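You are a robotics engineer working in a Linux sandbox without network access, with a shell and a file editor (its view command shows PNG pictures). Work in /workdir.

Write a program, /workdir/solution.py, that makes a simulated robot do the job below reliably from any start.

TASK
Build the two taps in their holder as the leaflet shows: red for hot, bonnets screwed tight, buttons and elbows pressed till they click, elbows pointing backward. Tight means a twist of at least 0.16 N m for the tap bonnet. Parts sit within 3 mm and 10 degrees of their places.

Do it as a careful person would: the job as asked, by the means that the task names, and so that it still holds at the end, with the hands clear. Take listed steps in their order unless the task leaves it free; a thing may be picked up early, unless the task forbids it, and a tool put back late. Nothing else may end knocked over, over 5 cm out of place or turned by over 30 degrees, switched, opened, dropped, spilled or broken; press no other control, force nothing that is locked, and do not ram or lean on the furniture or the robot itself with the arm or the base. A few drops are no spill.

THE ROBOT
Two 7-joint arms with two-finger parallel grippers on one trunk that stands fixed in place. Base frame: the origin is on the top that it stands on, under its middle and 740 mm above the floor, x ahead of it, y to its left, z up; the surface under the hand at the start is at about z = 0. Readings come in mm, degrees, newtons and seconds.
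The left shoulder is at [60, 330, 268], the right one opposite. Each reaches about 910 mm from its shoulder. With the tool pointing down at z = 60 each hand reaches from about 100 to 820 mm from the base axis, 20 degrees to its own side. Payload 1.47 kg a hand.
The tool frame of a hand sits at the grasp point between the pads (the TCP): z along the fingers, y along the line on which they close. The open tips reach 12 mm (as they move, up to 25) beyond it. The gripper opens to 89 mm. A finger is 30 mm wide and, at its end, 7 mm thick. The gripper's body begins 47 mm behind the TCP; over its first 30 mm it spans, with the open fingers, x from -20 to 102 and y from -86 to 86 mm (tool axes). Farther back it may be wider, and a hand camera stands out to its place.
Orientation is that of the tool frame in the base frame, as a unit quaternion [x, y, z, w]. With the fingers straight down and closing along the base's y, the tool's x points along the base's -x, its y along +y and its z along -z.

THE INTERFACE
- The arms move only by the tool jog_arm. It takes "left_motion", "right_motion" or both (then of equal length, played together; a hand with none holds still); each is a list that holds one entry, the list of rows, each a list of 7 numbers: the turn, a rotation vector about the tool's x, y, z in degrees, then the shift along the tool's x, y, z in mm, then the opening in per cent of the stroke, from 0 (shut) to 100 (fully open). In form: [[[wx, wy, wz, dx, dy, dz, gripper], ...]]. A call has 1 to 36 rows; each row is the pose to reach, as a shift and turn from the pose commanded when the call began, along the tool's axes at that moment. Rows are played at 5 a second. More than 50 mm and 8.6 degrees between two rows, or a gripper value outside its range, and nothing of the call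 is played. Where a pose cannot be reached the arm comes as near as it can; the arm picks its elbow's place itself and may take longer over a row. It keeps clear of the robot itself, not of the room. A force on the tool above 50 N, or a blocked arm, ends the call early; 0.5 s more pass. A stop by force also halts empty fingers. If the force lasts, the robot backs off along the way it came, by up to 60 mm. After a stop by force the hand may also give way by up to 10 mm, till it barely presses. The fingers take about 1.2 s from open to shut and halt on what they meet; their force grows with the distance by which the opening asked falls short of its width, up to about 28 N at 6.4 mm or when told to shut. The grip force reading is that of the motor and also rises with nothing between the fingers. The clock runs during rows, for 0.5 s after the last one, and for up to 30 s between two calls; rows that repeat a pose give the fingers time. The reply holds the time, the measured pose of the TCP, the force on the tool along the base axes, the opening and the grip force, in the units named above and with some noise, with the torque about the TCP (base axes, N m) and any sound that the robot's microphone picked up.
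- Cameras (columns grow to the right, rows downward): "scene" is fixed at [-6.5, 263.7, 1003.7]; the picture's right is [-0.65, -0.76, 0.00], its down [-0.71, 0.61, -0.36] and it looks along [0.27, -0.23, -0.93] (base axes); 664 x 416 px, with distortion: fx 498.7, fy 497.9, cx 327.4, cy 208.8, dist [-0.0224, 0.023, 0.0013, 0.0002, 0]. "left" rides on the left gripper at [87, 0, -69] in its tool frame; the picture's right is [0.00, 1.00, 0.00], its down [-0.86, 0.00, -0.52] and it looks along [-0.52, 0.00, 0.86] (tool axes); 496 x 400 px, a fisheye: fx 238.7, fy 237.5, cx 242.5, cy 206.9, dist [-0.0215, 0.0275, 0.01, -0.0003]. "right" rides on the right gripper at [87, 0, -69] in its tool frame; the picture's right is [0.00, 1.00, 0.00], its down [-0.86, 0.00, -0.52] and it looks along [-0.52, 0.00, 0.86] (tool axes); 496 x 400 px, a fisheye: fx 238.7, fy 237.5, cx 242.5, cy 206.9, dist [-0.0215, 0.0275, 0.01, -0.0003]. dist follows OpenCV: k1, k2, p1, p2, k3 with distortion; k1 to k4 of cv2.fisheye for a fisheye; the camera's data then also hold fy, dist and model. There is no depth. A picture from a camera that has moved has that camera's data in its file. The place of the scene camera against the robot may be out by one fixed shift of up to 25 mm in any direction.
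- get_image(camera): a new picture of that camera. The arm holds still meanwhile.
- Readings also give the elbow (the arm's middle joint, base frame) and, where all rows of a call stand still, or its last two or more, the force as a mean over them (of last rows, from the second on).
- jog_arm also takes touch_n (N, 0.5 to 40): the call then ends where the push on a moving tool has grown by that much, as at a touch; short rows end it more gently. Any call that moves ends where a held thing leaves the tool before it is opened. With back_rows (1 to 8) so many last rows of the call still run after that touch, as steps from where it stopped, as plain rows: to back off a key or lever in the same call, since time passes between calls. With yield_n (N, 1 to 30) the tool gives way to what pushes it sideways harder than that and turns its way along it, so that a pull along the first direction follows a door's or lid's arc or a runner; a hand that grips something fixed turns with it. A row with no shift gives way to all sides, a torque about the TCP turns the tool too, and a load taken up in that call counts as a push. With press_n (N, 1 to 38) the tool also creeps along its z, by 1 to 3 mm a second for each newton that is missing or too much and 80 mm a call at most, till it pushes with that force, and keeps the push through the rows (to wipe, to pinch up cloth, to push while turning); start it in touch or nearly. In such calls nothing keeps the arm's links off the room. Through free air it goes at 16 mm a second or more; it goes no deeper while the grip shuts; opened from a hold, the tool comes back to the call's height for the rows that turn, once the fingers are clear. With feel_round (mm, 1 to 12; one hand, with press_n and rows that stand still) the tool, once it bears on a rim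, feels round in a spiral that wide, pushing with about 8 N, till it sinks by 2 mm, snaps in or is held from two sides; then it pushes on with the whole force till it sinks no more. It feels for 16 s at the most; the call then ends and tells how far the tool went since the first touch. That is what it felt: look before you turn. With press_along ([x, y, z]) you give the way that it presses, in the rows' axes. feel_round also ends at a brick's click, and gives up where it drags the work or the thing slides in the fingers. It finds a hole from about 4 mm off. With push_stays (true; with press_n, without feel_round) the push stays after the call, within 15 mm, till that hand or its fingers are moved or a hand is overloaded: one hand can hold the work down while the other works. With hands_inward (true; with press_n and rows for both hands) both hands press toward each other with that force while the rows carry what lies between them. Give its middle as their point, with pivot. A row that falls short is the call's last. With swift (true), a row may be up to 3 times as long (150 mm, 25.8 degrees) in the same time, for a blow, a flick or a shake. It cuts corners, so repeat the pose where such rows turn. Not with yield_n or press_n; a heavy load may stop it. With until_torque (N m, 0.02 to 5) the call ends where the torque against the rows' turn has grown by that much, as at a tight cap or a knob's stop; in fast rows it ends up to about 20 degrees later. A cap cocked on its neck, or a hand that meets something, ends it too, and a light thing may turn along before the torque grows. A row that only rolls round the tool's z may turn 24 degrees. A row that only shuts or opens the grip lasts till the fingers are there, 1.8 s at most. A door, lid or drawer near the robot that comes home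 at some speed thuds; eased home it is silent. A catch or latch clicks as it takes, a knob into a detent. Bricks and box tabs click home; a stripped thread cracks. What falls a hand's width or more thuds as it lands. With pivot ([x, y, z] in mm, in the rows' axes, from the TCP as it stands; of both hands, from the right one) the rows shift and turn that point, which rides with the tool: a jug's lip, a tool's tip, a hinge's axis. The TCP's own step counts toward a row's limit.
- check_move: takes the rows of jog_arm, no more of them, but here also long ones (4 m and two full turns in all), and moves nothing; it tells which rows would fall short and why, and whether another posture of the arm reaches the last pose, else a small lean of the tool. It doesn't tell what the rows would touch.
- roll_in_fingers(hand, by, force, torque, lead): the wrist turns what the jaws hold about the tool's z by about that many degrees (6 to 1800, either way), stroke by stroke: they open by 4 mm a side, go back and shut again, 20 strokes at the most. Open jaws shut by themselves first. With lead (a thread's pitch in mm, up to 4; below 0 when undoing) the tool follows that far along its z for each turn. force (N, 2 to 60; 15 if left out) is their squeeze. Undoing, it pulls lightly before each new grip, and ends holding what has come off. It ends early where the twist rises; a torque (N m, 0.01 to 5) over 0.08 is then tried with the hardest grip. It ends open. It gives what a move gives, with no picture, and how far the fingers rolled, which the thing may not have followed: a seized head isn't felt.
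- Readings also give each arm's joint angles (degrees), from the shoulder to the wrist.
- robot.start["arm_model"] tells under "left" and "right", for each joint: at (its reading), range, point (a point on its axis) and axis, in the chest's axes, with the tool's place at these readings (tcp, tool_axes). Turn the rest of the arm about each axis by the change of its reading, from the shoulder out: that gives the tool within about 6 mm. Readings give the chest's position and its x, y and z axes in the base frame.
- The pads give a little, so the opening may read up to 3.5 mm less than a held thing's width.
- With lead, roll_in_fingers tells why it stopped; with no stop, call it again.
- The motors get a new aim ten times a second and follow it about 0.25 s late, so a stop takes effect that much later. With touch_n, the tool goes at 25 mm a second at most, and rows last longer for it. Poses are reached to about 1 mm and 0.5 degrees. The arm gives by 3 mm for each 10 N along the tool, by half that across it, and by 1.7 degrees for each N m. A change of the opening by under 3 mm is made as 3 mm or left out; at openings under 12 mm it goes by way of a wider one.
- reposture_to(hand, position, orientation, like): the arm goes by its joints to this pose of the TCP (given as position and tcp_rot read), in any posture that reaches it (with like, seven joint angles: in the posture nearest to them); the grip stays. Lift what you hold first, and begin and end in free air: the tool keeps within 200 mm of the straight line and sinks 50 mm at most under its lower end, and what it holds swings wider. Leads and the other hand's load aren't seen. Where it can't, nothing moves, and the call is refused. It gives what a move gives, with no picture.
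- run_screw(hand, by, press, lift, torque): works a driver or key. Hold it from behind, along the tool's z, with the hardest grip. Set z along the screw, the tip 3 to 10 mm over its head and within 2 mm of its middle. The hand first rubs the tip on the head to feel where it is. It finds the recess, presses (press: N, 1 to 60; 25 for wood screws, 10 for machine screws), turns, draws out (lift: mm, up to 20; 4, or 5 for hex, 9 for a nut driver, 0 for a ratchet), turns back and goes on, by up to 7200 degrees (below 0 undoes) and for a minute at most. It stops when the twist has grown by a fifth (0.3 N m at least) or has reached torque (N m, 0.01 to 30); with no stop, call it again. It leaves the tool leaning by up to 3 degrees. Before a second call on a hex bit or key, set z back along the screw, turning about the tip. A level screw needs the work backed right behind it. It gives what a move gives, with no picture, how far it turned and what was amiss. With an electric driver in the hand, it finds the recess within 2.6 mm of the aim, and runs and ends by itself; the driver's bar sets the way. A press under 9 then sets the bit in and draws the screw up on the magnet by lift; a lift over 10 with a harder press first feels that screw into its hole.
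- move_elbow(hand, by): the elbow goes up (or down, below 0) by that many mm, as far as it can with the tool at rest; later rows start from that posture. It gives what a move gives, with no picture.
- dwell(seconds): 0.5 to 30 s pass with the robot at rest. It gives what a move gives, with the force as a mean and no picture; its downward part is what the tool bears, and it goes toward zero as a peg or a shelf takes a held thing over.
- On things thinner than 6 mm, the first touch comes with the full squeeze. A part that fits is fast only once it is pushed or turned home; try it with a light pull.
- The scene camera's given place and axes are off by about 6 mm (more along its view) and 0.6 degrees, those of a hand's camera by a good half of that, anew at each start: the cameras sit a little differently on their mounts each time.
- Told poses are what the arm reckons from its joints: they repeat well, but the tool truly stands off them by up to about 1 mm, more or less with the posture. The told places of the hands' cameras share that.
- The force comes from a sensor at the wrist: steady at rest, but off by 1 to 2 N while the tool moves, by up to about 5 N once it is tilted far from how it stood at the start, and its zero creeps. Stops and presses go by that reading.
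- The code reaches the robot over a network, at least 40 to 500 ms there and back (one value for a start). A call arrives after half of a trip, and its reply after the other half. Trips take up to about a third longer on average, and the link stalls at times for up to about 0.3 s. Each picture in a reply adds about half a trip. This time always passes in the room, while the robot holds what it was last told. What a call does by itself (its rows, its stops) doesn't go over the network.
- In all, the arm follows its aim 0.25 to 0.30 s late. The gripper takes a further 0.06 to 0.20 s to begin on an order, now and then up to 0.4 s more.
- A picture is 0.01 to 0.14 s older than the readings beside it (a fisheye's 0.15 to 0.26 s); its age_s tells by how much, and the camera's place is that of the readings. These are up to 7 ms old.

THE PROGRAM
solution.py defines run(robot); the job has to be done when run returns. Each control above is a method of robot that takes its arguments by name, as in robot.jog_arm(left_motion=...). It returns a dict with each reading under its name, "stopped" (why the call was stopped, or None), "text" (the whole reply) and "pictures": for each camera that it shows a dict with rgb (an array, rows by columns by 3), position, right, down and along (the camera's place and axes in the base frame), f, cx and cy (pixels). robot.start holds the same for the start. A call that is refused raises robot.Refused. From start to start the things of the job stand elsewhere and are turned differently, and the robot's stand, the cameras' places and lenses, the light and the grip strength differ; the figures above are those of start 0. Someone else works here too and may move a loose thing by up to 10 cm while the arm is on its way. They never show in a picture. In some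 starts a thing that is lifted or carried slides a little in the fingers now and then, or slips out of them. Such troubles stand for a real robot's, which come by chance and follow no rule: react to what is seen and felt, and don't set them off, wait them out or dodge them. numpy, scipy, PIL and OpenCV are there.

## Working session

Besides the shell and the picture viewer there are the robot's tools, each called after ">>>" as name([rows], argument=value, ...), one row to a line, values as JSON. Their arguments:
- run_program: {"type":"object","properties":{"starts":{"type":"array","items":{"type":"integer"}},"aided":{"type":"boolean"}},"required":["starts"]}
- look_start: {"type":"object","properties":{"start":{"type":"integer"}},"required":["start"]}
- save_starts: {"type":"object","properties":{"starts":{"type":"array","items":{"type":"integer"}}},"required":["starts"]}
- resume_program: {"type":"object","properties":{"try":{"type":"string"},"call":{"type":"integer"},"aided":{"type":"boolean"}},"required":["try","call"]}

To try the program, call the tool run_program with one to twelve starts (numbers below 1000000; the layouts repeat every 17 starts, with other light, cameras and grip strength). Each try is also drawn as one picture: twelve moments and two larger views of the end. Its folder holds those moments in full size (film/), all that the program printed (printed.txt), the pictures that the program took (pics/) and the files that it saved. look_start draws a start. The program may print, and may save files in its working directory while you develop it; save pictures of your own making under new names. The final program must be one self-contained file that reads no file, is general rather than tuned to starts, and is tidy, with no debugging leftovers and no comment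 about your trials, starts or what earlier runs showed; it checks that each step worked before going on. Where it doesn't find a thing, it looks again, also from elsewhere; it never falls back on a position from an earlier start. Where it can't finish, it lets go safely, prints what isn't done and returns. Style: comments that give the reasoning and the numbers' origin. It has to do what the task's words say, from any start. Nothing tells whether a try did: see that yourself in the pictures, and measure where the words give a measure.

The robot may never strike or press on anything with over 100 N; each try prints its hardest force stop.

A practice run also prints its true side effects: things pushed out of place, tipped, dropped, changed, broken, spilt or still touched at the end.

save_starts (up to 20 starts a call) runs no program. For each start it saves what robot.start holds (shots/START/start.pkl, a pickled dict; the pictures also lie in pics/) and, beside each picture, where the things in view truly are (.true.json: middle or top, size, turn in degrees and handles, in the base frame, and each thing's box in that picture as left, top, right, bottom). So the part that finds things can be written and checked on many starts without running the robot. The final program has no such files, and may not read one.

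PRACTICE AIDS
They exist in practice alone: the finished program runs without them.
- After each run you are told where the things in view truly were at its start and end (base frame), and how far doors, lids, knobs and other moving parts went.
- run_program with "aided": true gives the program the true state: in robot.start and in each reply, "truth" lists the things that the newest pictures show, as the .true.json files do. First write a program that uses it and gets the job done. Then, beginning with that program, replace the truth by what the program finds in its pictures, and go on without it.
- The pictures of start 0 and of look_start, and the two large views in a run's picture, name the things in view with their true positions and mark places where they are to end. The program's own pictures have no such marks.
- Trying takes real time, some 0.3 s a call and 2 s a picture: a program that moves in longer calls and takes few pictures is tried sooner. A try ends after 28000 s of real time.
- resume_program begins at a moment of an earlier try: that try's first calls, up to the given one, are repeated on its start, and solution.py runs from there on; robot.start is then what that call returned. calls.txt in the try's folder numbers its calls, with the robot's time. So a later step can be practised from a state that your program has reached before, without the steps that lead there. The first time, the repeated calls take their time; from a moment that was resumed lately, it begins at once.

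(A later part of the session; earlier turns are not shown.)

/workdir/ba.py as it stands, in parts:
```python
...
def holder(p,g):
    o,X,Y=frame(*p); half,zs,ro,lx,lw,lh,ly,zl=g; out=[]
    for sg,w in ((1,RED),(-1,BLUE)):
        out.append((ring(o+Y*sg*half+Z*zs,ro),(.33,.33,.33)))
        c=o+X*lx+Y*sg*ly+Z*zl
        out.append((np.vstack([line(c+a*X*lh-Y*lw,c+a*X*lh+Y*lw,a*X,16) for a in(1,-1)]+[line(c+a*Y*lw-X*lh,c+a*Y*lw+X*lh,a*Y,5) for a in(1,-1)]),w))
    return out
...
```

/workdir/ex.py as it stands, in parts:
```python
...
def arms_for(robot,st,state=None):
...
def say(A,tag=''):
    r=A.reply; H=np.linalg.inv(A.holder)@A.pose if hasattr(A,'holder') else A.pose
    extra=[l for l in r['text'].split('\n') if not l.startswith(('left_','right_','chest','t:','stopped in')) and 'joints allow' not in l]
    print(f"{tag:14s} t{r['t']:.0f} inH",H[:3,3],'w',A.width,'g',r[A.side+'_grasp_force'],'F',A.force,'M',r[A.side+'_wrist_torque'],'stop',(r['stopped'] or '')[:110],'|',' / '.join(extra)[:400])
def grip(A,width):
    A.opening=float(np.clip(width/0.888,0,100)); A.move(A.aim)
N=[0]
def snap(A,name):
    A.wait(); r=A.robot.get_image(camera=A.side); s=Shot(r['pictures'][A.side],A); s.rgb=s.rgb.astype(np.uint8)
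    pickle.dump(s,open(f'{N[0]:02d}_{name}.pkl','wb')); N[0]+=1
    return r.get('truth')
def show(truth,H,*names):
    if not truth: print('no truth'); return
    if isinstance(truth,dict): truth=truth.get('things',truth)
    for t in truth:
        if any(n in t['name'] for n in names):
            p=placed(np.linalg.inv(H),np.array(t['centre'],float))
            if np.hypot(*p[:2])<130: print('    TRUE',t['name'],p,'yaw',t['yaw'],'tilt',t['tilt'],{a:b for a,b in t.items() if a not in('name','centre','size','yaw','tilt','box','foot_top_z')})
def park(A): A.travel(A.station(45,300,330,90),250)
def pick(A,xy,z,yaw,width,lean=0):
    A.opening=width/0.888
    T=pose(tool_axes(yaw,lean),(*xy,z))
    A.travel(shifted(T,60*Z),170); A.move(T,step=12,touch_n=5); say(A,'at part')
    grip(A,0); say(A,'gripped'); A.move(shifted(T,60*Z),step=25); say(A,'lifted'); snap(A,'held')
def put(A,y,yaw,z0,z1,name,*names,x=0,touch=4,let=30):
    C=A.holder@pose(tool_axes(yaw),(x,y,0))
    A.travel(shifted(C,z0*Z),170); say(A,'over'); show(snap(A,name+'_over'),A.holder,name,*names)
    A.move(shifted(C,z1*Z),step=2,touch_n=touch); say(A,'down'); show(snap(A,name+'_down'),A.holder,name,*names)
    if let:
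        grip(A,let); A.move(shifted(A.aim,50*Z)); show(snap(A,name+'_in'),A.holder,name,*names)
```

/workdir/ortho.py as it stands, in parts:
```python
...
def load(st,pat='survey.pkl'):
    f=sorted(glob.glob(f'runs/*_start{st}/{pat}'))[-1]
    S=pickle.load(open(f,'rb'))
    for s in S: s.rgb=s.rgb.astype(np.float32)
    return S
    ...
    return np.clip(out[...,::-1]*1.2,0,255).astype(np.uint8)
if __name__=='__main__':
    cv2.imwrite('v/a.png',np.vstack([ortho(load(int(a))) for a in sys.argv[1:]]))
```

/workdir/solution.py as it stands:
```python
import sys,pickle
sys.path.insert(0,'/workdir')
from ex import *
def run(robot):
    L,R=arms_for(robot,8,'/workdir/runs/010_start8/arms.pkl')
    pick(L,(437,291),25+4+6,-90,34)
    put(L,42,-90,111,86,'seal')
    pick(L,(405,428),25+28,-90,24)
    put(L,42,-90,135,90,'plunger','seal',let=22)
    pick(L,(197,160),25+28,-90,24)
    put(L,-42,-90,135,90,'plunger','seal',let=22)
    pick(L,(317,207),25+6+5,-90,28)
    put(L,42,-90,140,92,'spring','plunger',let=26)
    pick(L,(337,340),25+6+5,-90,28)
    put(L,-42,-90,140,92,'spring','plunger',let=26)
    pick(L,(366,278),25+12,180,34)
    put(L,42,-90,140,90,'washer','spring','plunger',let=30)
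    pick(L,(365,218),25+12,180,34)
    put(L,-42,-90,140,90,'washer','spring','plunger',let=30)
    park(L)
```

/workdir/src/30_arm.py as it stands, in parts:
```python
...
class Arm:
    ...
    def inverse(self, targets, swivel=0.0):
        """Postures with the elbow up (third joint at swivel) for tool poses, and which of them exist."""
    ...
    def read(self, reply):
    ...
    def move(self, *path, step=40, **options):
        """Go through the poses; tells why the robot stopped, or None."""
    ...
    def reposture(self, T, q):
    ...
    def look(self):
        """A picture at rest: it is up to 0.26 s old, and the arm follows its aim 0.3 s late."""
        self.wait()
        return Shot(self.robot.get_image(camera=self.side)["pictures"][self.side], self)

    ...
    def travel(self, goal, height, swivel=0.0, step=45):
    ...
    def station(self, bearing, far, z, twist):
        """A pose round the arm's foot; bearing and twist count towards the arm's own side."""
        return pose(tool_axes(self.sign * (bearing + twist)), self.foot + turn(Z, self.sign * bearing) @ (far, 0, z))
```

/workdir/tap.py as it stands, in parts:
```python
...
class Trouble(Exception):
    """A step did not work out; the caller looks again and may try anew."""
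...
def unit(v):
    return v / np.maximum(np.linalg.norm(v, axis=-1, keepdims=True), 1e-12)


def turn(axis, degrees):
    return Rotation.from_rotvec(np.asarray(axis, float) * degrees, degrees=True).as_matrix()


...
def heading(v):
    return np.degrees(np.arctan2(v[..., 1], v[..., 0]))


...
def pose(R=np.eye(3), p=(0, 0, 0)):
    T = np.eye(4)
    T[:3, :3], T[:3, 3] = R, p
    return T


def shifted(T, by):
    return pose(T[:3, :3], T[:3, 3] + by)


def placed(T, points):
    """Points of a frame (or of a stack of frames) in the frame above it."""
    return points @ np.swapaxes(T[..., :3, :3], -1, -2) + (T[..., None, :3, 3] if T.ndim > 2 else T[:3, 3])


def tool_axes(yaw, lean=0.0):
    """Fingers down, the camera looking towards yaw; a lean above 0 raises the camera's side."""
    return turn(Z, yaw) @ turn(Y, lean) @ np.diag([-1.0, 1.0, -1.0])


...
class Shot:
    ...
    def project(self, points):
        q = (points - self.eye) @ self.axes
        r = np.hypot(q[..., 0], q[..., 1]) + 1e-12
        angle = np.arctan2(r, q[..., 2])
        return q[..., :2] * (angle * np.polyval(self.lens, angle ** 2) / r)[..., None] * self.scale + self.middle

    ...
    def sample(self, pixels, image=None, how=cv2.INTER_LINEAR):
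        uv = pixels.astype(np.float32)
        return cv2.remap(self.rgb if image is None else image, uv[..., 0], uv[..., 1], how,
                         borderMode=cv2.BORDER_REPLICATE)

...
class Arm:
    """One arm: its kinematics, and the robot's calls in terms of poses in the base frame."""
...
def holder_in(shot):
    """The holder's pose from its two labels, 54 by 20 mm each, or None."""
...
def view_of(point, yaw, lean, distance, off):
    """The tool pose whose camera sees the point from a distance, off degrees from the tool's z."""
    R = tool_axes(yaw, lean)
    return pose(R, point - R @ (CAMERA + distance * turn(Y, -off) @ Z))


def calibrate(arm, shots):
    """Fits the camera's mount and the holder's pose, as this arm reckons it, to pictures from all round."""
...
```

>>> resume_program(try="011_start8", call=124, aided=true)

```text
start 8: the program crashed; ended at 241 s after 29 calls; force stops 0; side effects: none; picture: runs/012_start8/film.png
truly, at the start (base frame, mm): tap block middle [342.0, -110.0, 28.0], turned -165.0 degrees; valve seal middle [430.0, 26.0, 6.0], turned -160.0 degrees; red plunger middle [405.0, 428.0, 23.0], turned -152.0 degrees; spring middle [317.0, 207.0, 13.0], turned 58.0 degrees; brass washer middle [366.0, 278.0, 16.0], turned -92.0 degrees; valve seal middle [437.0, 291.0, 12.0], turned -66.0 degrees; blue plunger middle [197.0, 160.0, 23.0], turned 70.0 degrees; spring middle [337.0, 340.0, 13.0], turned -135.0 degrees; brass washer middle [365.0, 218.0, 16.0], turned -92.0 degrees; tap bonnet middle [249.0, -256.0, 12.0], turned 121.0 degrees; red push button middle [467.0, 95.0, 7.0], turned -20.0 degrees; red hose elbow middle [506.0, -258.0, 8.0], turned 70.0 degrees; tap bonnet middle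 [428.0, -238.0, 12.0], turned -103.0 degrees; blue push button middle [295.0, 388.0, 7.0], turned -90.0 degrees; blue hose elbow middle [338.0, -267.0, 8.0], turned -79.0 degrees; tap leaflet middle [613.0, 27.0, 133.0], turned -87.0 degrees
truly, at the end (base frame, mm): tap block middle [320.0, 31.0, 38.0], turned -90.0 degrees; valve seal middle [298.0, -11.0, 44.0], turned -163.0 degrees; red plunger middle [405.0, 428.0, 23.0], turned -148.0 degrees; spring middle [317.0, 207.0, 13.0], turned 58.0 degrees; brass washer middle [366.0, 278.0, 16.0], turned -92.0 degrees; valve seal middle [298.0, 73.0, 44.0], turned -66.0 degrees; blue plunger middle [197.0, 160.0, 23.0], turned 70.0 degrees; spring middle [337.0, 340.0, 13.0], turned -135.0 degrees; brass washer middle [365.0, 218.0, 16.0], turned -92.0 degrees; tap bonnet middle [249.0, -256.0, 12.0], turned 121.0 degrees; red push button middle [467.0, 95.0, 7.0], turned -20.0 degrees; red hose elbow middle [506.0, -258.0, 8.0], turned 70.0 degrees; tap bonnet middle [428.0, -238.0, 12.0], turned -103.0 degrees; blue push button middle [295.0, 388.0, 7.0], turned -90.0 degrees; blue hose elbow middle [338.0, -267.0, 8.0], turned -79.0 degrees; filter housing middle [363.0, 492.0, 58.0], turned -90.0 degrees
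at part        t210 inH [139.21 260.04  34.63] w 34.0 g 0.1 F [-0.2  0.1 -0.4] M [-0.02, -0.03, -0.01] stop  | 
gripped        t211 inH [139.11 260.04  34.53] w 16.8 g 27.6 F [ 0.   0.  -0.4] M [0.0, -0.01, -0.01] stop  | 
lifted         t212 inH [139.31 260.04  95.13] w 16.8 g 27.7 F [ 0.   0.3 -0.5] M [-0.05, 0.0, -0.01] stop  | 
over           t219 inH [  0.57  42.36 111.13] w 16.8 g 27.7 F [-0.2  0.5 -0.7] M [-0.07, -0.02, -0.01] stop  | 
    TRUE valve seal [  0.25 -41.94  44.03] yaw -163.0 tilt 0 {}
    TRUE valve seal [ 0.27 43.06 89.03] yaw -66.0 tilt 0 {}
down           t223 inH [ 0.57 41.56 91.53] w 16.8 g 28.2 F [0.2 0.6 0.6] M [-0.08, 0.05, -0.01] stop stopped in row 13 (left hand): the force on the tool changed by as much as was asked; the commanded pose now l | 
    TRUE valve seal [  0.25 -41.94  44.03] yaw -163.0 tilt 0 {}
    TRUE valve seal [ 0.27 42.06 69.03] yaw -66.0 tilt 0 {}
    TRUE valve seal [  0.25 -41.94  44.03] yaw -163.0 tilt 0 {}
    TRUE valve seal [ 0.27 42.06 44.03] yaw -66.0 tilt 0 {}
at part        t237 inH [107.54 396.74  53.03] w 23.7 g 0.1 F [ 0.1 -0.2 -0.2] M [0.03, 0.02, -0.01] stop  | 
gripped        t238 inH [107.64 396.64  53.03] w 6.0 g 27.3 F [ 0.2 -0.3 -0.3] M [0.04, 0.03, -0.01] stop  | 
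lifted         t240 inH [107.34 396.54 112.63] w 0.4 g 1.4 F [ 0.1  0.4 -0.3] M [-0.07, 0.01, -0.01] stop  | 
Traceback (most recent call last):
  File "solution.py", line 9, in run
    put(L,42,-90,135,90,'plunger','seal',let=22)
    ~~~^^^^^^^^^^^^^^^^^^^^^^^^^^^^^^^^^^^^^^^^^
  File "/workdir/ex.py", line 48, in put
    A.travel(shifted(C,z0*Z),170); say(A,'over'); show(snap(A,name+'_over'),A.holder,name,*names)
    ~~~~~~~~^^^^^^^^^^^^^^^^^^^^^
  File "/workdir/tap.py", line 382, in travel
    raise Trouble(stop)
tap.Trouble: stopped in row 1 (left hand): the held thing left the tool; the commanded pose is now the measured one
```

```bash
cd /workdir; tail -12 runs/012_start8/calls.txt; ls runs/012_start8 runs/012_start8/pics; python3 - <<'EOF'
import re
s=open('/workdir/ex.py').read()
s=s.replace("""def pick(A,xy,z,yaw,width,lean=0):
    A.opening=width/0.888
    T=pose(tool_axes(yaw,lean),(*xy,z))
    A.travel(shifted(T,60*Z),170); A.move(T,step=12,touch_n=5); say(A,'at part')
    grip(A,0); say(A,'gripped'); A.move(shifted(T,60*Z),step=25); say(A,'lifted'); snap(A,'held')
""","""def pick(A,xy,z,yaw,width,lean=0,name=''):
    T=pose(tool_axes(yaw,lean),(*xy,z))
    for k in range(3):
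        A.opening=width/0.888
        A.travel(shifted(T,60*Z),170 if k==0 else 0); A.move(T,step=12,touch_n=5)
        grip(A,0); say(A,'gripped'); A.move(shifted(T,60*Z),step=25); say(A,'lifted'); tr=snap(A,'held')
        for t in tr or []:
            if np.hypot(t['centre'][0]-xy[0],t['centre'][1]-xy[1])<40: print('    in hand',t['name'],placed(np.linalg.inv(A.pose),np.array(t['centre'],float)),t['tilt'])
        if A.width>3: break
""")
open('/workdir/ex.py','w').write(s)
s=open('/workdir/solution.py').read()
s=s.replace("""    pick(L,(437,291),25+4+6,-90,34)
    put(L,42,-90,111,86,'seal')
""","")
open('/workdir/solution.py','w').write(s)
EOF
```

```text
142 226.7 s jog_arm
143 227.8 s dwell
144 227.8 s get_image
145 231.4 s jog_arm
146 233.1 s reposture_to
147 234.1 s jog_arm
148 237.1 s jog_arm
149 238.4 s jog_arm
150 239.6 s jog_arm
151 240.7 s dwell
152 240.7 s get_image
153 241.4 s jog_arm
runs/012_start8:
00_held.pkl
01_seal_over.pkl
02_seal_down.pkl
03_seal_in.pkl
04_held.pkl
calls.txt
film
film.png
pics
printed.txt
solution.py

runs/012_start8/pics:
160_left.json
160_left.png
166_left.json
166_left.png
169_left.json
169_left.png
173_left.json
173_left.png
182_left.json
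182_left.png
```

>>> resume_program(try="012_start8", call=152, aided=true)

```text
start 8: the program ran to its end; ended at 427 s after 127 calls; force stops 0; side effects: none; picture: runs/013_start8/film.png
truly, at the start (base frame, mm): tap block middle [342.0, -110.0, 28.0], turned -165.0 degrees; valve seal middle [430.0, 26.0, 6.0], turned -160.0 degrees; red plunger middle [405.0, 428.0, 23.0], turned -152.0 degrees; spring middle [317.0, 207.0, 13.0], turned 58.0 degrees; brass washer middle [366.0, 278.0, 16.0], turned -92.0 degrees; valve seal middle [437.0, 291.0, 12.0], turned -66.0 degrees; blue plunger middle [197.0, 160.0, 23.0], turned 70.0 degrees; spring middle [337.0, 340.0, 13.0], turned -135.0 degrees; brass washer middle [365.0, 218.0, 16.0], turned -92.0 degrees; tap bonnet middle [249.0, -256.0, 12.0], turned 121.0 degrees; red push button middle [467.0, 95.0, 7.0], turned -20.0 degrees; red hose elbow middle [506.0, -258.0, 8.0], turned 70.0 degrees; tap bonnet middle [428.0, -238.0, 12.0], turned -103.0 degrees; blue push button middle [295.0, 388.0, 7.0], turned -90.0 degrees; blue hose elbow middle [338.0, -267.0, 8.0], turned -79.0 degrees; tap leaflet middle [613.0, 27.0, 133.0], turned -87.0 degrees
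truly, at the end (base frame, mm): tap block middle [321.0, 30.0, 38.0], turned -90.0 degrees; red plunger middle [435.0, 402.0, 6.0], turned -132.0 degrees; brass washer middle [298.0, 76.0, 68.0], turned -2.0 degrees; valve seal middle [298.0, 72.0, 44.0], turned -43.0 degrees; blue plunger middle [299.0, -12.0, 73.0], turned 70.0 degrees; spring middle [298.0, -11.0, 62.0], turned -137.0 degrees; brass washer middle [298.0, -363.0, 9.0], turned 84.0 degrees; tap bonnet middle [249.0, -256.0, 12.0], turned 121.0 degrees; red push button middle [467.0, 95.0, 7.0], turned -20.0 degrees; red hose elbow middle [506.0, -258.0, 8.0], turned 70.0 degrees; tap bonnet middle [428.0, -238.0, 12.0], turned -103.0 degrees; blue push button middle [295.0, 388.0, 7.0], turned -90.0 degrees; blue hose elbow middle [338.0, -267.0, 8.0], turned -79.0 degrees; filter housing middle [268.0, 492.0, 58.0], turned -90.0 degrees; filter housing middle [363.0, 492.0, 58.0], turned -90.0 degrees; white cartridge middle [258.0, 582.0, 35.0], turned -90.0 degrees
stop  | 
    in hand brass washer [ 3.9  -0.18 22.  ] 0
    in hand parts board [-23.1   -2.51  89.99] 0
over           t377 inH [  0.27  42.36 140.73] w 17.6 g 28.4 F [ 0.5 -0.1 -0.3] M [0.02, 0.09, -0.01] stop  | 
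    TRUE spring [ 0.27 42.06 57.03] yaw 55.0 tilt 0 {}
    TRUE brass washer [  0.27  46.06 119.03] yaw -2.0 tilt 0 {}
    TRUE blue plunger [  0.25 -42.94  73.03] yaw 70.0 tilt 0 {}
    TRUE spring [  0.25 -40.94  62.03] yaw -135.0 tilt 0 {}
down           t384 inH [ 0.27 41.66 91.43] w 17.6 g 27.6 F [-0.3  1.   2.7] M [-0.05, 0.06, 0.0] stop  | 
    TRUE spring [ 0.27 42.06 57.03] yaw 55.0 tilt 0 {}
    TRUE brass washer [ 0.27 46.06 70.03] yaw -2.0 tilt 0 {}
    TRUE blue plunger [  0.25 -42.94  73.03] yaw 70.0 tilt 0 {}
    TRUE spring [  0.25 -41.94  62.03] yaw -135.0 tilt 0 {}
    TRUE spring [ 0.27 42.06 57.03] yaw 55.0 tilt 0 {}
    TRUE brass washer [ 0.27 45.06 68.03] yaw -2.0 tilt 10 {}
    TRUE blue plunger [  0.25 -42.94  73.03] yaw 70.0 tilt 0 {}
    TRUE spring [  0.25 -41.94  62.03] yaw -135.0 tilt 0 {}
gripped        t399 inH [ 67.7  186.55  37.23] w 17.6 g 27.2 F [-0.2  0.5 -0.4] M [-0.07, -0.02, 0.0] stop  | 
lifted         t400 inH [ 66.7  186.95  97.43] w 17.6 g 28.1 F [-0.1  0.3 -0.4] M [-0.05, -0.02, 0.0] stop  | 
    in hand brass washer [ 3.4  -0.13 22.2 ] 0
over           t408 inH [  0.15 -41.64 139.73] w 17.2 g 28.3 F [-0.2  0.4 -0.2] M [-0.05, -0.02, 0.0] stop  | 
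    TRUE spring [ 0.27 42.06 57.03] yaw 55.0 tilt 0 {}
    TRUE brass washer [ 0.27 45.06 68.03] yaw -2.0 tilt 10 {}
    TRUE blue plunger [  0.25 -42.94  73.03] yaw 70.0 tilt 0 {}
    TRUE spring [  0.25 -41.94  62.03] yaw -135.0 tilt 0 {}
    TRUE brass washer [  0.25 -38.94 119.03] yaw -16.0 tilt 0 {}
down           t412 inH [  0.85 -42.64 120.03] w 17.2 g 27.5 F [-0.4 -0.2  1.3] M [0.01, -0.04, 0.0] stop stopped in row 13 (left hand): the force on the tool changed by as much as was asked; the commanded pose now l | 
    TRUE spring [ 0.27 42.06 57.03] yaw 55.0 tilt 0 {}
    TRUE brass washer [ 0.27 45.06 68.03] yaw -2.0 tilt 10 {}
    TRUE blue plunger [  0.25 -42.94  73.03] yaw 70.0 tilt 0 {}
    TRUE spring [  0.25 -41.94  62.03] yaw -135.0 tilt 0 {}
    TRUE brass washer [  1.25 -39.94  98.03] yaw -16.0 tilt 0 {}
    TRUE spring [ 0.27 42.06 57.03] yaw 55.0 tilt 0 {}
    TRUE brass washer [ 0.27 45.06 68.03] yaw -2.0 tilt 10 {}
    TRUE blue plunger [  1.25 -42.94  73.03] yaw 70.0 tilt 0 {}
    TRUE spring [  0.25 -41.94  62.03] yaw -137.0 tilt 0 {}
```

```bash
cd /workdir; cut -c1-200 runs/013_start8/printed.txt | head -78 | sed 's/M \[[^]]*\]//'; ls runs/013_start8
```

```text
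gripped        t248 inH [107.44 397.04  53.33] w 0.0 g 22.8 F [-0.2  0.1 -0.2]  stop  | 
lifted         t249 inH [107.04 397.14 112.83] w 0.0 g 23.0 F [ 0.3 -0.1 -0.5]  stop  | 
    in hand red plunger [-25.73  30.45 106.97] 98
gripped        t256 inH [107.34 397.34  52.93] w 0.0 g 22.8 F [-0.1  0.  -0.2]  stop  | 
lifted         t257 inH [107.44 397.04 113.73] w 0.0 g 22.3 F [ 0.  -0.1 -0.4]  stop  | 
    in hand red plunger [-25.78  29.83 107.37] 98
gripped        t264 inH [107.34 396.64  52.63] w 0.0 g 22.8 F [-0.2  0.1 -0.2]  stop  | 
lifted         t266 inH [107.34 397.14 113.43] w 0.0 g 23.0 F [-0.4  0.4 -0.2]  stop  | 
    in hand red plunger [-26.42  29.97 107.13] 98
over           t272 inH [ -0.53  42.06 135.23] w 0.0 g 22.9 F [-0.2 -0.2 -0.6]  stop  | 
    TRUE valve seal [  0.25 -42.94  44.03] yaw -163.0 tilt 0 {}
    TRUE valve seal [ 0.27 41.06 44.03] yaw -43.0 tilt 0 {}
down           t279 inH [ 0.27 41.66 90.53] w 0.0 g 22.4 F [0.2 0.1 0.6]  stop stopped in row 23 (left hand): the force on the tool changed by as much as was asked; the commanded
    TRUE valve seal [  0.25 -41.94  44.03] yaw -163.0 tilt 0 {}
    TRUE valve seal [ 0.27 41.06 44.03] yaw -43.0 tilt 0 {}
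    TRUE valve seal [  0.25 -41.94  44.03] yaw -163.0 tilt 0 {}
    TRUE valve seal [ 0.27 41.06 44.03] yaw -43.0 tilt 0 {}
gripped        t290 inH [-101.01  129.08   53.63] w 6.0 g 26.5 F [ 0.2  0.1 -0.7]  stop  | 
lifted         t291 inH [-101.51  129.28  112.53] w 6.0 g 27.0 F [ 0.  -0.5 -0.4]  stop  | 
    in hand blue plunger [-0.27  0.6  30.5 ] 0
over           t297 inH [  0.85 -41.94 135.33] w 6.0 g 26.5 F [ 0.1  0.3 -0.4]  stop  | 
    TRUE valve seal [  0.25 -41.94  44.03] yaw -163.0 tilt 0 {}
    TRUE valve seal [ 0.27 41.06 44.03] yaw -43.0 tilt 0 {}
    TRUE blue plunger [  0.25 -42.94 105.03] yaw 70.0 tilt 0 {}
down           t303 inH [  0.65 -42.24 103.33] w 6.0 g 27.6 F [ 0.1 -0.2  0.8]  stop stopped in row 18 (left hand): the force on the tool changed by as much as was asked; the command
    TRUE valve seal [  0.25 -41.94  44.03] yaw -163.0 tilt 0 {}
    TRUE valve seal [ 0.27 41.06 44.03] yaw -43.0 tilt 0 {}
    TRUE blue plunger [  0.25 -42.94  73.03] yaw 70.0 tilt 0 {}
    TRUE valve seal [  0.25 -42.94  44.03] yaw -163.0 tilt 0 {}
    TRUE valve seal [ 0.27 41.06 44.03] yaw -43.0 tilt 0 {}
    TRUE blue plunger [  0.25 -42.94  73.03] yaw 70.0 tilt 0 {}
gripped        t315 inH [ 18.6  175.96  35.73] w 12.7 g 28.0 F [-1.1  0.  -0.4]  stop  | 
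lifted         t316 inH [ 19.4  176.36  95.93] w 12.7 g 27.4 F [ 0.3 -0.1 -0.4]  stop  | 
    in hand spring [ 0.  -0.1 22.7] 0
over           t320 inH [ -0.23  42.56 139.53] w 12.7 g 27.9 F [ 0.1  0.1 -0.4]  stop  | 
    TRUE spring [  0.27  42.06 117.03] yaw 57.0 tilt 0 {}
    TRUE blue plunger [  0.25 -42.94  73.03] yaw 70.0 tilt 0 {}
down           t326 inH [ 0.37 41.86 91.83] w 12.7 g 27.8 F [ 0.2  0.3 -0.8]  stop  | 
    TRUE spring [ 0.27 42.06 70.03] yaw 57.0 tilt 0 {}
    TRUE blue plunger [  0.25 -42.94  73.03] yaw 70.0 tilt 0 {}
    TRUE spring [ 0.27 42.06 57.03] yaw 55.0 tilt 0 {}
    TRUE blue plunger [  0.25 -42.94  73.03] yaw 70.0 tilt 0 {}
gripped        t338 inH [ 39.42 308.96  36.03] w 12.5 g 28.7 F [-0.2  0.  -0.1]  stop  | 
lifted         t340 inH [ 38.92 309.06  96.33] w 12.5 g 8.3 F [ 0.4  0.1 -0.2]  stop  | 
    in hand spring [ 0.9   0.27 23.  ] 1
over           t345 inH [  0.75 -41.94 139.23] w 12.5 g 27.9 F [ 0.   0.3 -0.7]  stop  | 
    TRUE spring [ 0.27 42.06 57.03] yaw 55.0 tilt 0 {}
    TRUE blue plunger [  0.25 -42.94  73.03] yaw 70.0 tilt 0 {}
    TRUE spring [  0.25 -40.94 116.03] yaw -135.0 tilt 1 {}
down           t351 inH [  1.05 -42.24  91.53] w 12.5 g 27.4 F [-0.1  0.1 -0.1]  stop  | 
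    TRUE spring [ 0.27 42.06 57.03] yaw 55.0 tilt 0 {}
    TRUE blue plunger [  0.25 -42.94  73.03] yaw 70.0 tilt 0 {}
    TRUE spring [  1.25 -41.94  69.03] yaw -135.0 tilt 1 {}
    TRUE spring [ 0.27 42.06 57.03] yaw 55.0 tilt 0 {}
    TRUE blue plunger [  0.25 -42.94  73.03] yaw 70.0 tilt 0 {}
    TRUE spring [  0.25 -40.94  62.03] yaw -135.0 tilt 0 {}
gripped        t367 inH [ 68.21 246.85  37.13] w 17.6 g 27.7 F [ 0.1  0.2 -0.2]  stop  | 
lifted         t369 inH [ 68.31 247.05  97.43] w 17.6 g 28.0 F [ 0.   0.6 -0.3]  stop  | 
    in hand brass washer [ 3.9  -0.18 22.  ] 0
    in hand parts board [-23.1   -2.51  89.99] 0
over           t377 inH [  0.27  42.36 140.73] w 17.6 g 28.4 F [ 0.5 -0.1 -0.3]  stop  | 
    TRUE spring [ 0.27 42.06 57.03] yaw 55.0 tilt 0 {}
    TRUE brass washer [  0.27  46.06 119.03] yaw -2.0 tilt 0 {}
    TRUE blue plunger [  0.25 -42.94  73.03] yaw 70.0 tilt 0 {}
    TRUE spring [  0.25 -40.94  62.03] yaw -135.0 tilt 0 {}
down           t384 inH [ 0.27 41.66 91.43] w 17.6 g 27.6 F [-0.3  1.   2.7]  stop  | 
    TRUE spring [ 0.27 42.06 57.03] yaw 55.0 tilt 0 {}
    TRUE brass washer [ 0.27 46.06 70.03] yaw -2.0 tilt 0 {}
    TRUE blue plunger [  0.25 -42.94  73.03] yaw 70.0 tilt 0 {}
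    TRUE spring [  0.25 -41.94  62.03] yaw -135.0 tilt 0 {}
    TRUE spring [ 0.27 42.06 57.03] yaw 55.0 tilt 0 {}
    TRUE brass washer [ 0.27 45.06 68.03] yaw -2.0 tilt 10 {}
    TRUE blue plunger [  0.25 -42.94  73.03] yaw 70.0 tilt 0 {}
    TRUE spring [  0.25 -41.94  62.03] yaw -135.0 tilt 0 {}
gripped        t399 inH [ 67.7  186.55  37.23] w 17.6 g 27.2 F [-0.2  0.5 -0.4]  stop  | 
lifted         t400 inH [ 66.7  186.95  97.43] w 17.6 g 28.1 F [-0.1  0.3 -0.4]  stop  | 
    in hand brass washer [ 3.4  -0.13 22.2 ] 0
over           t408 inH [  0.15 -41.64 139.73] w 17.2 g 28.3 F [-0.2  0.4 -0.2]  stop  | 
00_held.pkl
01_held.pkl
02_held.pkl
03_plunger_over.pkl
04_plunger_down.pkl
05_plunger_in.pkl
06_held.pkl
07_plunger_over.pkl
08_plunger_down.pkl
09_plunger_in.pkl
10_held.pkl
11_spring_over.pkl
12_spring_down.pkl
13_spring_in.pkl
14_held.pkl
15_spring_over.pkl
16_spring_down.pkl
17_spring_in.pkl
18_held.pkl
19_washer_over.pkl
20_washer_down.pkl
21_washer_in.pkl
22_held.pkl
23_washer_over.pkl
24_washer_down.pkl
25_washer_in.pkl
calls.txt
film
film.png
pics
printed.txt
solution.py
```

```bash
cd /workdir; cat > vw.py <<'EOF'
from tap import *
import pickle,glob,sys
def ld(f):
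    s=pickle.load(open(f,'rb')); s.rgb=s.rgb.astype(np.float32); return s
def vcrop(s,c,half,n=300,up=None):
    c=np.asarray(c,float); a=unit(c-s.eye)
    if up is None: up=-s.axes[:,1]
    r=unit(np.cross(a,up)); d=np.cross(a,r)
    g=np.linspace(-half,half,n); P=c+g[None,:,None]*r+g[:,None,None]*d
    return s.sample(s.project(P),how=cv2.INTER_CUBIC)
def sheet(ims,cols,fn='v/a.png',gain=1.):
    h,w=ims[0].shape[:2]; ims=list(ims)+[np.zeros_like(ims[0])]*(-len(ims)%cols)
    cv2.imwrite(fn,np.clip(np.vstack([np.hstack(ims[i:i+cols]) for i in range(0,len(ims),cols)])[...,::-1]*gain,0,255).astype(np.uint8))
def label(im,t):
    im=np.ascontiguousarray(im); cv2.putText(im,t,(3,14),0,0.45,(255,255,0),1); return im
if __name__=='__main__':
    fs=[f for a in sys.argv[2:] for f in sorted(glob.glob(a))]
    ims=[label(vcrop(s:=ld(f),placed(s.tool,np.array([0,0,30.])),float(sys.argv[1])),f.split('/')[-1][:-4]) for f in fs]
    sheet(ims,4,gain=1.4)
EOF
python3 vw.py 40 runs/011_start8/0[0-9]_held.pkl runs/013_start8/{06,07,10,11,15,16,17,18,19,22,23}_*.pkl
```

```text
(no output)
```

View /workdir/v/a.png

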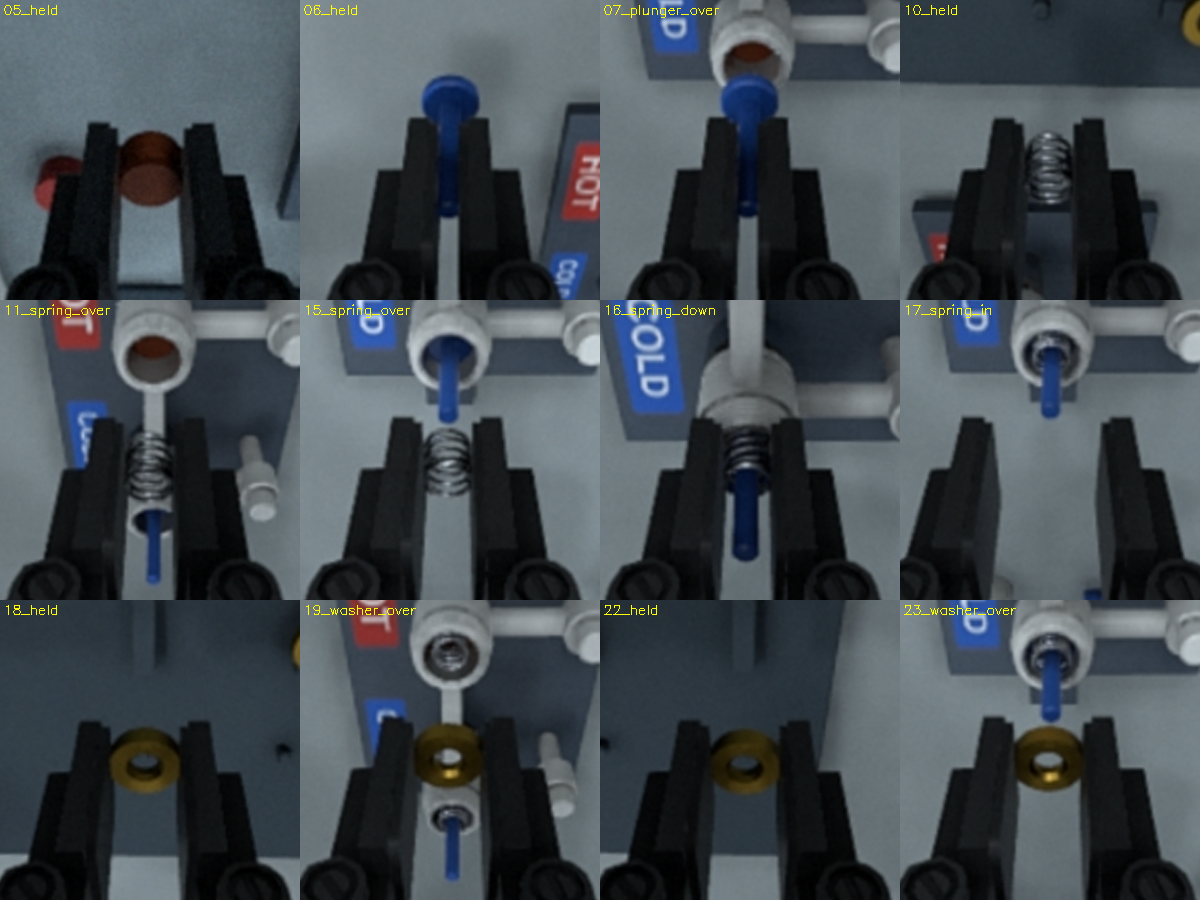

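```bash
cd /workdir
cat >> ex.py <<'EOF'
def setup(robot):
    arms=[Arm(robot,s) for s in ('left','right')]
    for A in arms:
        A.opening=0; T=A.station(45,300,330,90); A.reposture(T,A.inverse(T[None])[0][0])
    H=None
    for A in arms:
        for b in range(-52,0,13):
            if H is None:
                A.travel(A.station(b,390,210,90),210); H=holder_in(A.look())
        park(A)
    for A in arms:
        c=placed(H,np.array([-17,0,15.])); az=heading(c-A.foot); mine=[]
        for twist,lean,off in ((35,0,8),(35,0,30),(110,20,25),(110,0,8),(180,-20,10),(180,0,30),(250,0,8),(325,20,25),(325,0,8)):
            A.travel(view_of(c,az+A.sign*twist,lean,175,off),120); mine.append(A.look())
        print(A.side,calibrate(A,mine),A.mount,A.holder[:3,3],heading(A.holder[:3,0]))
        park(A)
    pickle.dump({A.side:(A.mount,A.holder) for A in arms},open('arms.pkl','wb'))
    return arms
def inhand(A,name,tag='held'):
    best=None
    for t in snap(A,tag) or []:
        p=placed(np.linalg.inv(A.pose),np.array(t['centre'],float))
        if name in t['name'] and np.linalg.norm(p)<45: best=p; print('    in hand',tag,t['name'],p,'tilt',t['tilt'],'w',A.width)
    return best
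def pick2(A,name,xy,z,yaw,width,lean=0):
    T=pose(tool_axes(yaw,lean),(*xy,z))
    A.opening=width/0.888
    A.travel(shifted(T,60*Z),170); A.move(T,step=12,touch_n=5); inhand(A,name,'open')
    grip(A,0); inhand(A,name,'shut'); A.move(shifted(T,60*Z),step=25); inhand(A,name,'lifted')
    if A.width<3: raise Trouble('lost')
def put2(A,name,y,yaw,z0,z1,*names,x=0,touch=4,let=30):
    C=A.holder@pose(tool_axes(yaw),(x,y,0))
    A.travel(shifted(C,z0*Z),170); p=inhand(A,name,'over')
    if p is not None: C=shifted(C,-C[:3,0]*p[0]); A.move(shifted(C,(z0-4)*Z))
    A.move(shifted(C,z1*Z),step=2,touch_n=touch); say(A,name+' down')
    if let:
        grip(A,let); A.move(shifted(A.aim,50*Z))
    show(snap(A,name+'_in'),A.holder,name,*names)
EOF
cat > solution.py <<'EOF'
import sys,pickle
sys.path.insert(0,'/workdir')
from ex import *
def run(robot):
    L,R=setup(robot)
    yaw=-165+90; B=pose(turn(Z,yaw),np.array([342,-110,0.])-turn(Z,yaw)@(22.5,0,0))
    pick2(R,'block',B[:2,3],49,yaw+90,30)
    put2(R,'block',0,90,95,55,touch=6)
    pick2(R,'seal',(430,26),29,90,34)
    put2(R,'seal',-42,90,111,86); park(R)
    pick2(L,'seal',(437,291),35,-90,34)
    put2(L,'seal',42,-90,111,86)
    pick2(L,'plunger',(405,428),53,-90,24)
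    put2(L,'plunger',42,-90,135,90,let=22)
    pick2(L,'plunger',(197,160),53,-90,24)
    put2(L,'plunger',-42,-90,135,90,let=22)
    pick2(L,'spring',(317,207),36,-90,28)
    put2(L,'spring',42,-90,140,92,let=26)
    pick2(L,'spring',(337,340),36,-90,28)
    put2(L,'spring',-42,-90,140,92,let=26)
    pick2(L,'washer',(366,278),37,180,34)
    put2(L,'washer',42,-90,140,90,'spring',let=30)
    pick2(L,'washer',(365,218),37,180,34)
    put2(L,'washer',-42,-90,140,90,'spring',let=30)
    park(L)
EOF
```

```text
(no output)
```

>>> run_program(starts=[25], aided=true)

```text
start 25: the program crashed; ended at 184 s after 114 calls; force stops 0; side effects: none; picture: runs/014_start25/film.png
truly, at the start (base frame, mm): tap block middle [342.0, -110.0, 28.0], turned -165.0 degrees; valve seal middle [430.0, 26.0, 6.0], turned -160.0 degrees; red plunger middle [405.0, 428.0, 23.0], turned -152.0 degrees; spring middle [317.0, 207.0, 13.0], turned 58.0 degrees; brass washer middle [366.0, 278.0, 16.0], turned -92.0 degrees; valve seal middle [437.0, 291.0, 12.0], turned -66.0 degrees; blue plunger middle [197.0, 160.0, 23.0], turned 70.0 degrees; spring middle [337.0, 340.0, 13.0], turned -135.0 degrees; brass washer middle [365.0, 218.0, 16.0], turned -92.0 degrees; tap bonnet middle [249.0, -256.0, 12.0], turned 121.0 degrees; red push button middle [467.0, 95.0, 7.0], turned -20.0 degrees; red hose elbow middle [506.0, -258.0, 8.0], turned 70.0 degrees; tap bonnet middle [428.0, -238.0, 12.0], turned -103.0 degrees; blue push button middle [295.0, 388.0, 7.0], turned -90.0 degrees; blue hose elbow middle [338.0, -267.0, 8.0], turned -79.0 degrees; parts board middle [339.0, 279.0, 7.0], turned -92.0 degrees
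truly, at the end (base frame, mm): tap block middle [320.0, 31.0, 38.0], turned -90.0 degrees; valve seal middle [430.0, 86.0, 6.0], turned -161.0 degrees; red plunger middle [405.0, 428.0, 23.0], turned -152.0 degrees; spring middle [317.0, 207.0, 13.0], turned 58.0 degrees; brass washer middle [366.0, 278.0, 16.0], turned -92.0 degrees; valve seal middle [437.0, 291.0, 12.0], turned -66.0 degrees; blue plunger middle [197.0, 160.0, 23.0], turned 70.0 degrees; spring middle [337.0, 340.0, 13.0], turned -135.0 degrees; brass washer middle [365.0, 218.0, 16.0], turned -92.0 degrees; tap bonnet middle [249.0, -256.0, 12.0], turned 121.0 degrees; red push button middle [467.0, 95.0, 7.0], turned -20.0 degrees; red hose elbow middle [506.0, -258.0, 8.0], turned 70.0 degrees; tap bonnet middle [428.0, -238.0, 12.0], turned -103.0 degrees; blue push button middle [295.0, 388.0, 7.0], turned -90.0 degrees; blue hose elbow middle [338.0, -267.0, 8.0], turned -79.0 degrees; tap leaflet middle [613.0, 27.0, 133.0], turned -87.0 degrees
left 0.966374269005848 [-0.67 -2.67 -4.61 -0.2  -0.01 -0.38 -0.56] [296.63  29.97   0.44] 0.1297345380961447
right 0.9619883040935673 [ 0.23 -0.09 -3.26 -0.05 -0.16  0.28 -0.42] [297.38  30.2   -0.16] -0.03390776920379282
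    in hand open tap block [ -0.29 -22.2   21.05] tilt 0 w 29.9
    in hand shut tap block [ -0.34 -22.21  20.94] tilt 0 w 7.9
    in hand lifted tap block [ -0.5  -22.36  20.44] tilt 0 w 7.9
    in hand over tap block [  0.26 -22.66  20.64] tilt 0 w 7.9
block down     t167 inH [ 0.42  0.3  58.96] w 7.9 g 27.8 F [-0.1 -0.5  0.4] M [-0.06, 0.0, 0.0] stop stopped in row 18 (right hand): the force on the tool changed by as much as was asked; the commanded pose now  | 
    TRUE tap block [22.62  0.81 38.16] yaw -90.0 tilt 0 {}
Traceback (most recent call last):
  File "solution.py", line 9, in run
    pick2(R,'seal',(430,26),29,90,34)
    ~~~~~^^^^^^^^^^^^^^^^^^^^^^^^^^^^
  File "/workdir/ex.py", line 85, in pick2
    if A.width<3: raise Trouble('lost')
                  ^^^^^^^^^^^^^^^^^^^^^
tap.Trouble: lost
```

```bash
cd /workdir; cut -c1-170 runs/014_start25/printed.txt | head -42 | sed 's/M \[[^]]*\]//'
```

```text
left 0.966374269005848 [-0.67 -2.67 -4.61 -0.2  -0.01 -0.38 -0.56] [296.63  29.97   0.44] 0.1297345380961447
right 0.9619883040935673 [ 0.23 -0.09 -3.26 -0.05 -0.16  0.28 -0.42] [297.38  30.2   -0.16] -0.03390776920379282
    in hand open tap block [ -0.29 -22.2   21.05] tilt 0 w 29.9
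    in hand shut tap block [ -0.34 -22.21  20.94] tilt 0 w 7.9
    in hand lifted tap block [ -0.5  -22.36  20.44] tilt 0 w 7.9
    in hand over tap block [  0.26 -22.66  20.64] tilt 0 w 7.9
block down     t167 inH [ 0.42  0.3  58.96] w 7.9 g 27.8 F [-0.1 -0.5  0.4]  stop stopped in row 18 (right hand): the force on the tool changed by as m
    TRUE tap block [22.62  0.81 38.16] yaw -90.0 tilt 0 {}
Traceback (most recent call last):
  File "solution.py", line 9, in run
    pick2(R,'seal',(430,26),29,90,34)
    ~~~~~^^^^^^^^^^^^^^^^^^^^^^^^^^^^
  File "/workdir/ex.py", line 85, in pick2
    if A.width<3: raise Trouble('lost')
                  ^^^^^^^^^^^^^^^^^^^^^
tap.Trouble: lost
```

```bash
cd /workdir; python3 - <<'EOF'
s=open('/workdir/ex.py').read()
s=s.replace("""    A.travel(shifted(T,60*Z),170); A.move(T,step=12,touch_n=5); inhand(A,name,'open')
""","""    A.travel(shifted(T,80*Z),170)
    c=[np.array(t['centre'][:2],float) for t in snap(A,'hover') or [] if name in t['name']]
    if c:
        c=min(c,key=lambda c:np.linalg.norm(c-xy))
        if name!='block' and 2<np.linalg.norm(c-xy)<110: print('moved',c); T[:2,3]=c; A.move(shifted(T,80*Z))
    A.move(T,step=12,touch_n=5); inhand(A,name,'open')
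""")
open('/workdir/ex.py','w').write(s)
s=open('/workdir/solution.py').read()
a=s.index("    L,R=setup"); b=s.index("    pick2(R,'seal'")
s=s[:a]+"    L,R=arms_for(robot,8,'/workdir/runs/014_start25/arms.pkl')\n"+s[b:].replace('(430,26)','(430,86)')
open('/workdir/solution.py','w').write(s)
EOF
```

```text
(no output)
```

>>> resume_program(try="014_start25", call=114, aided=true)

```text
start 25: the program ran to its end; ended at 465 s after 199 calls; force stops 0; side effects: none; picture: runs/015_start25/film.png
truly, at the start (base frame, mm): tap block middle [342.0, -110.0, 28.0], turned -165.0 degrees; valve seal middle [430.0, 26.0, 6.0], turned -160.0 degrees; red plunger middle [405.0, 428.0, 23.0], turned -152.0 degrees; spring middle [317.0, 207.0, 13.0], turned 58.0 degrees; brass washer middle [366.0, 278.0, 16.0], turned -92.0 degrees; valve seal middle [437.0, 291.0, 12.0], turned -66.0 degrees; blue plunger middle [197.0, 160.0, 23.0], turned 70.0 degrees; spring middle [337.0, 340.0, 13.0], turned -135.0 degrees; brass washer middle [365.0, 218.0, 16.0], turned -92.0 degrees; tap bonnet middle [249.0, -256.0, 12.0], turned 121.0 degrees; red push button middle [467.0, 95.0, 7.0], turned -20.0 degrees; red hose elbow middle [506.0, -258.0, 8.0], turned 70.0 degrees; tap bonnet middle [428.0, -238.0, 12.0], turned -103.0 degrees; blue push button middle [295.0, 388.0, 7.0], turned -90.0 degrees; blue hose elbow middle [338.0, -267.0, 8.0], turned -79.0 degrees; parts board middle [339.0, 279.0, 7.0], turned -92.0 degrees
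truly, at the end (base frame, mm): tap block middle [320.0, 30.0, 38.0], turned -90.0 degrees; red plunger middle [298.0, 71.0, 73.0], turned -152.0 degrees; brass washer middle [297.0, 71.0, 72.0], turned -1.0 degrees; blue plunger middle [298.0, -13.0, 73.0], turned 70.0 degrees; spring middle [298.0, -13.0, 62.0], turned -136.0 degrees; brass washer middle [297.0, -12.0, 72.0], turned -1.0 degrees; tap bonnet middle [249.0, -256.0, 12.0], turned 121.0 degrees; red push button middle [466.0, 95.0, 7.0], turned -20.0 degrees; red hose elbow middle [506.0, -258.0, 8.0], turned 70.0 degrees; tap bonnet middle [428.0, -238.0, 12.0], turned -103.0 degrees; blue push button middle [295.0, 388.0, 7.0], turned -90.0 degrees; blue hose elbow middle [338.0, -267.0, 8.0], turned -79.0 degrees; filter housing middle [268.0, 492.0, 58.0], turned -90.0 degrees; filter housing middle [363.0, 492.0, 58.0], turned -90.0 degrees; white cartridge middle [258.0, 582.0, 35.0], turned -90.0 degrees; green cartridge middle [333.0, 582.0, 35.0], turned -90.0 degrees
 in row 17 (left hand): the force on the tool changed by as much as was asked; the commanded pose now l | 
    TRUE red plunger [ 0.46 41.02 72.56] yaw -152.0 tilt 0 {}
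    TRUE blue plunger [  0.27 -42.98  72.56] yaw 70.0 tilt 0 {}
    in hand open spring [-0.1  0.2 22.9] tilt 0 w 28.1
    in hand shut spring [-0.    0.57 23.1 ] tilt 0 w 13.0
    in hand lifted spring [-0.2  0.8 23.1] tilt 0 w 13.0
    in hand over spring [-0.1  -0.03 23.2 ] tilt 0 w 13.0
spring down    t341 inH [-0.13 42.33 91.86] w 13.0 g 27.8 F [-0.1 -0.2 -0.4] M [0.03, -0.01, -0.01] stop  | 
    TRUE spring [ 0.47 42.02 61.56] yaw 57.0 tilt 0 {}
moved [340. 341.]
    in hand open spring [ 0.1  0.4 23. ] tilt 0 w 28.8
    in hand shut spring [ 0.1  0.4 22.9] tilt 0 w 12.2
    in hand lifted spring [-0.9  0.4 23. ] tilt 0 w 12.2
    in hand over spring [-0.   0.7 22.3] tilt 0 w 12.2
spring down    t373 inH [  0.48 -41.98  92.26] w 12.2 g 27.6 F [-0.3  0.2 -0.4] M [-0.03, -0.03, 0.01] stop  | 
    TRUE spring [ 0.47 42.02 61.56] yaw 57.0 tilt 0 {}
    TRUE spring [  1.28 -41.98  61.56] yaw -136.0 tilt 0 {}
moved [370. 279.]
    in hand open brass washer [ 0.25 -0.27 21.8 ] tilt 0 w 33.5
    in hand shut brass washer [ 0.35 -0.27 21.8 ] tilt 1 w 17.6
    in hand lifted brass washer [ 0.79 -0.09 22.3 ] tilt 1 w 17.6
    in hand over brass washer [ 0.49  0.31 21.7 ] tilt 1 w 17.6
washer down    t411 inH [ 0.56 40.62 92.66] w 17.6 g 28.3 F [-0.2  0.1  1.1] M [0.02, -0.01, 0.01] stop stopped in row 24 (left hand): the force on the tool changed by as much as was asked; the commanded pose now l | 
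    TRUE spring [ 1.46 41.02 61.56] yaw 57.0 tilt 0 {}
    TRUE brass washer [ 0.46 41.02 71.56] yaw -1.0 tilt 0 {}
    TRUE spring [  1.27 -42.98  61.56] yaw -136.0 tilt 0 {}
moved [369. 219.]
    in hand open brass washer [-0.2  -0.21 21.6 ] tilt 0 w 33.5
    in hand shut brass washer [-0.2  -0.33 21.6 ] tilt 0 w 17.6
    in hand lifted brass washer [-0.2  -0.53 21.7 ] tilt 0 w 17.6
    in hand over brass washer [-0.8   0.29 22.2 ] tilt 1 w 17.6
washer down    t450 inH [  0.88 -41.98  92.76] w 17.6 g 27.2 F [-0.4 -0.1  1. ] M [0.02, -0.05, -0.01] stop stopped in row 24 (left hand): the force on the tool changed by as much as was asked; the commanded pose now l | 
    TRUE spring [ 1.46 41.02 61.56] yaw 57.0 tilt 0 {}
    TRUE brass washer [ 0.46 41.02 71.56] yaw -1.0 tilt 0 {}
    TRUE spring [  1.27 -42.98  61.56] yaw -136.0 tilt 0 {}
    TRUE brass washer [  0.28 -41.98  71.56] yaw -1.0 tilt 0 {}
```

```bash
cd /workdir; cut -c1-130 runs/015_start25/printed.txt | head -30 | sed 's/M \[[^]]*\]//'; tail -1 runs/015_start25/calls.txt
```

```text
    in hand open valve seal [-0.09  0.9  24.9 ] tilt 0 w 33.8
    in hand shut valve seal [ 0.   0.  25.2] tilt 2 w 16.9
    in hand lifted valve seal [ 0.   -0.17 25.1 ] tilt 2 w 16.9
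    in hand over valve seal [-0.34 -0.53 24.2 ] tilt 3 w 16.9
seal down      t206 inH [  0.14 -42.6   91.36] w 16.9 g 27.2 F [0.2 0.4 1. ]  stop stopped in row 10 (right 
    TRUE valve seal [ -0.36 -41.21  44.16] yaw -162.0 tilt 0 {}
    in hand open valve seal [ 0.2   0.13 23.2 ] tilt 0 w 33.8
    in hand shut valve seal [ 0.2   0.13 23.2 ] tilt 1 w 16.9
    in hand lifted valve seal [ 0.1   0.23 23.  ] tilt 1 w 16.9
    in hand over valve seal [ 0.6   0.74 22.4 ] tilt 1 w 16.9
seal down      t251 inH [ 0.66 41.52 92.46] w 16.9 g 27.2 F [-0.2  0.1  0.2]  stop stopped in row 10 (left han
    TRUE valve seal [  1.28 -41.98  43.56] yaw -162.0 tilt 0 {}
    TRUE valve seal [ 2.47 42.02 43.56] yaw -70.0 tilt 0 {}
    in hand open red plunger [ 0.16  0.56 30.2 ] tilt 0 w 23.8
    in hand shut red plunger [ 0.16  0.56 30.1 ] tilt 0 w 6.1
    in hand lifted red plunger [ 0.06  0.26 29.8 ] tilt 0 w 6.1
    in hand over red plunger [-0.16  0.74 29.7 ] tilt 0 w 6.1
plunger down   t284 inH [  0.26  41.62 102.46] w 6.1 g 27.0 F [-0.1  0.1  0.8]  stop stopped in row 17 (left h
    TRUE red plunger [ 0.46 41.02 72.56] yaw -151.0 tilt 0 {}
    in hand open blue plunger [-0.26 -0.06 30.1 ] tilt 0 w 24.8
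    in hand shut blue plunger [-0.41 -0.14 30.  ] tilt 0 w 6.1
    in hand lifted blue plunger [-0.34  0.34 29.7 ] tilt 0 w 6.1
    in hand over blue plunger [-0.34  0.63 29.7 ] tilt 0 w 6.1
plunger down   t311 inH [ -0.12 -41.97 102.06] w 6.1 g 26.5 F [-0.1  0.   0.4]  stop stopped in row 17 (left 
    TRUE red plunger [ 0.46 41.02 72.56] yaw -152.0 tilt 0 {}
    TRUE blue plunger [  0.27 -42.98  72.56] yaw 70.0 tilt 0 {}
    in hand open spring [-0.1  0.2 22.9] tilt 0 w 28.1
    in hand shut spring [-0.    0.57 23.1 ] tilt 0 w 13.0
    in hand lifted spring [-0.2  0.8 23.1] tilt 0 w 13.0
    in hand over spring [-0.1  -0.03 23.2 ] tilt 0 w 13.0
313 464.9 s reposture_to
```

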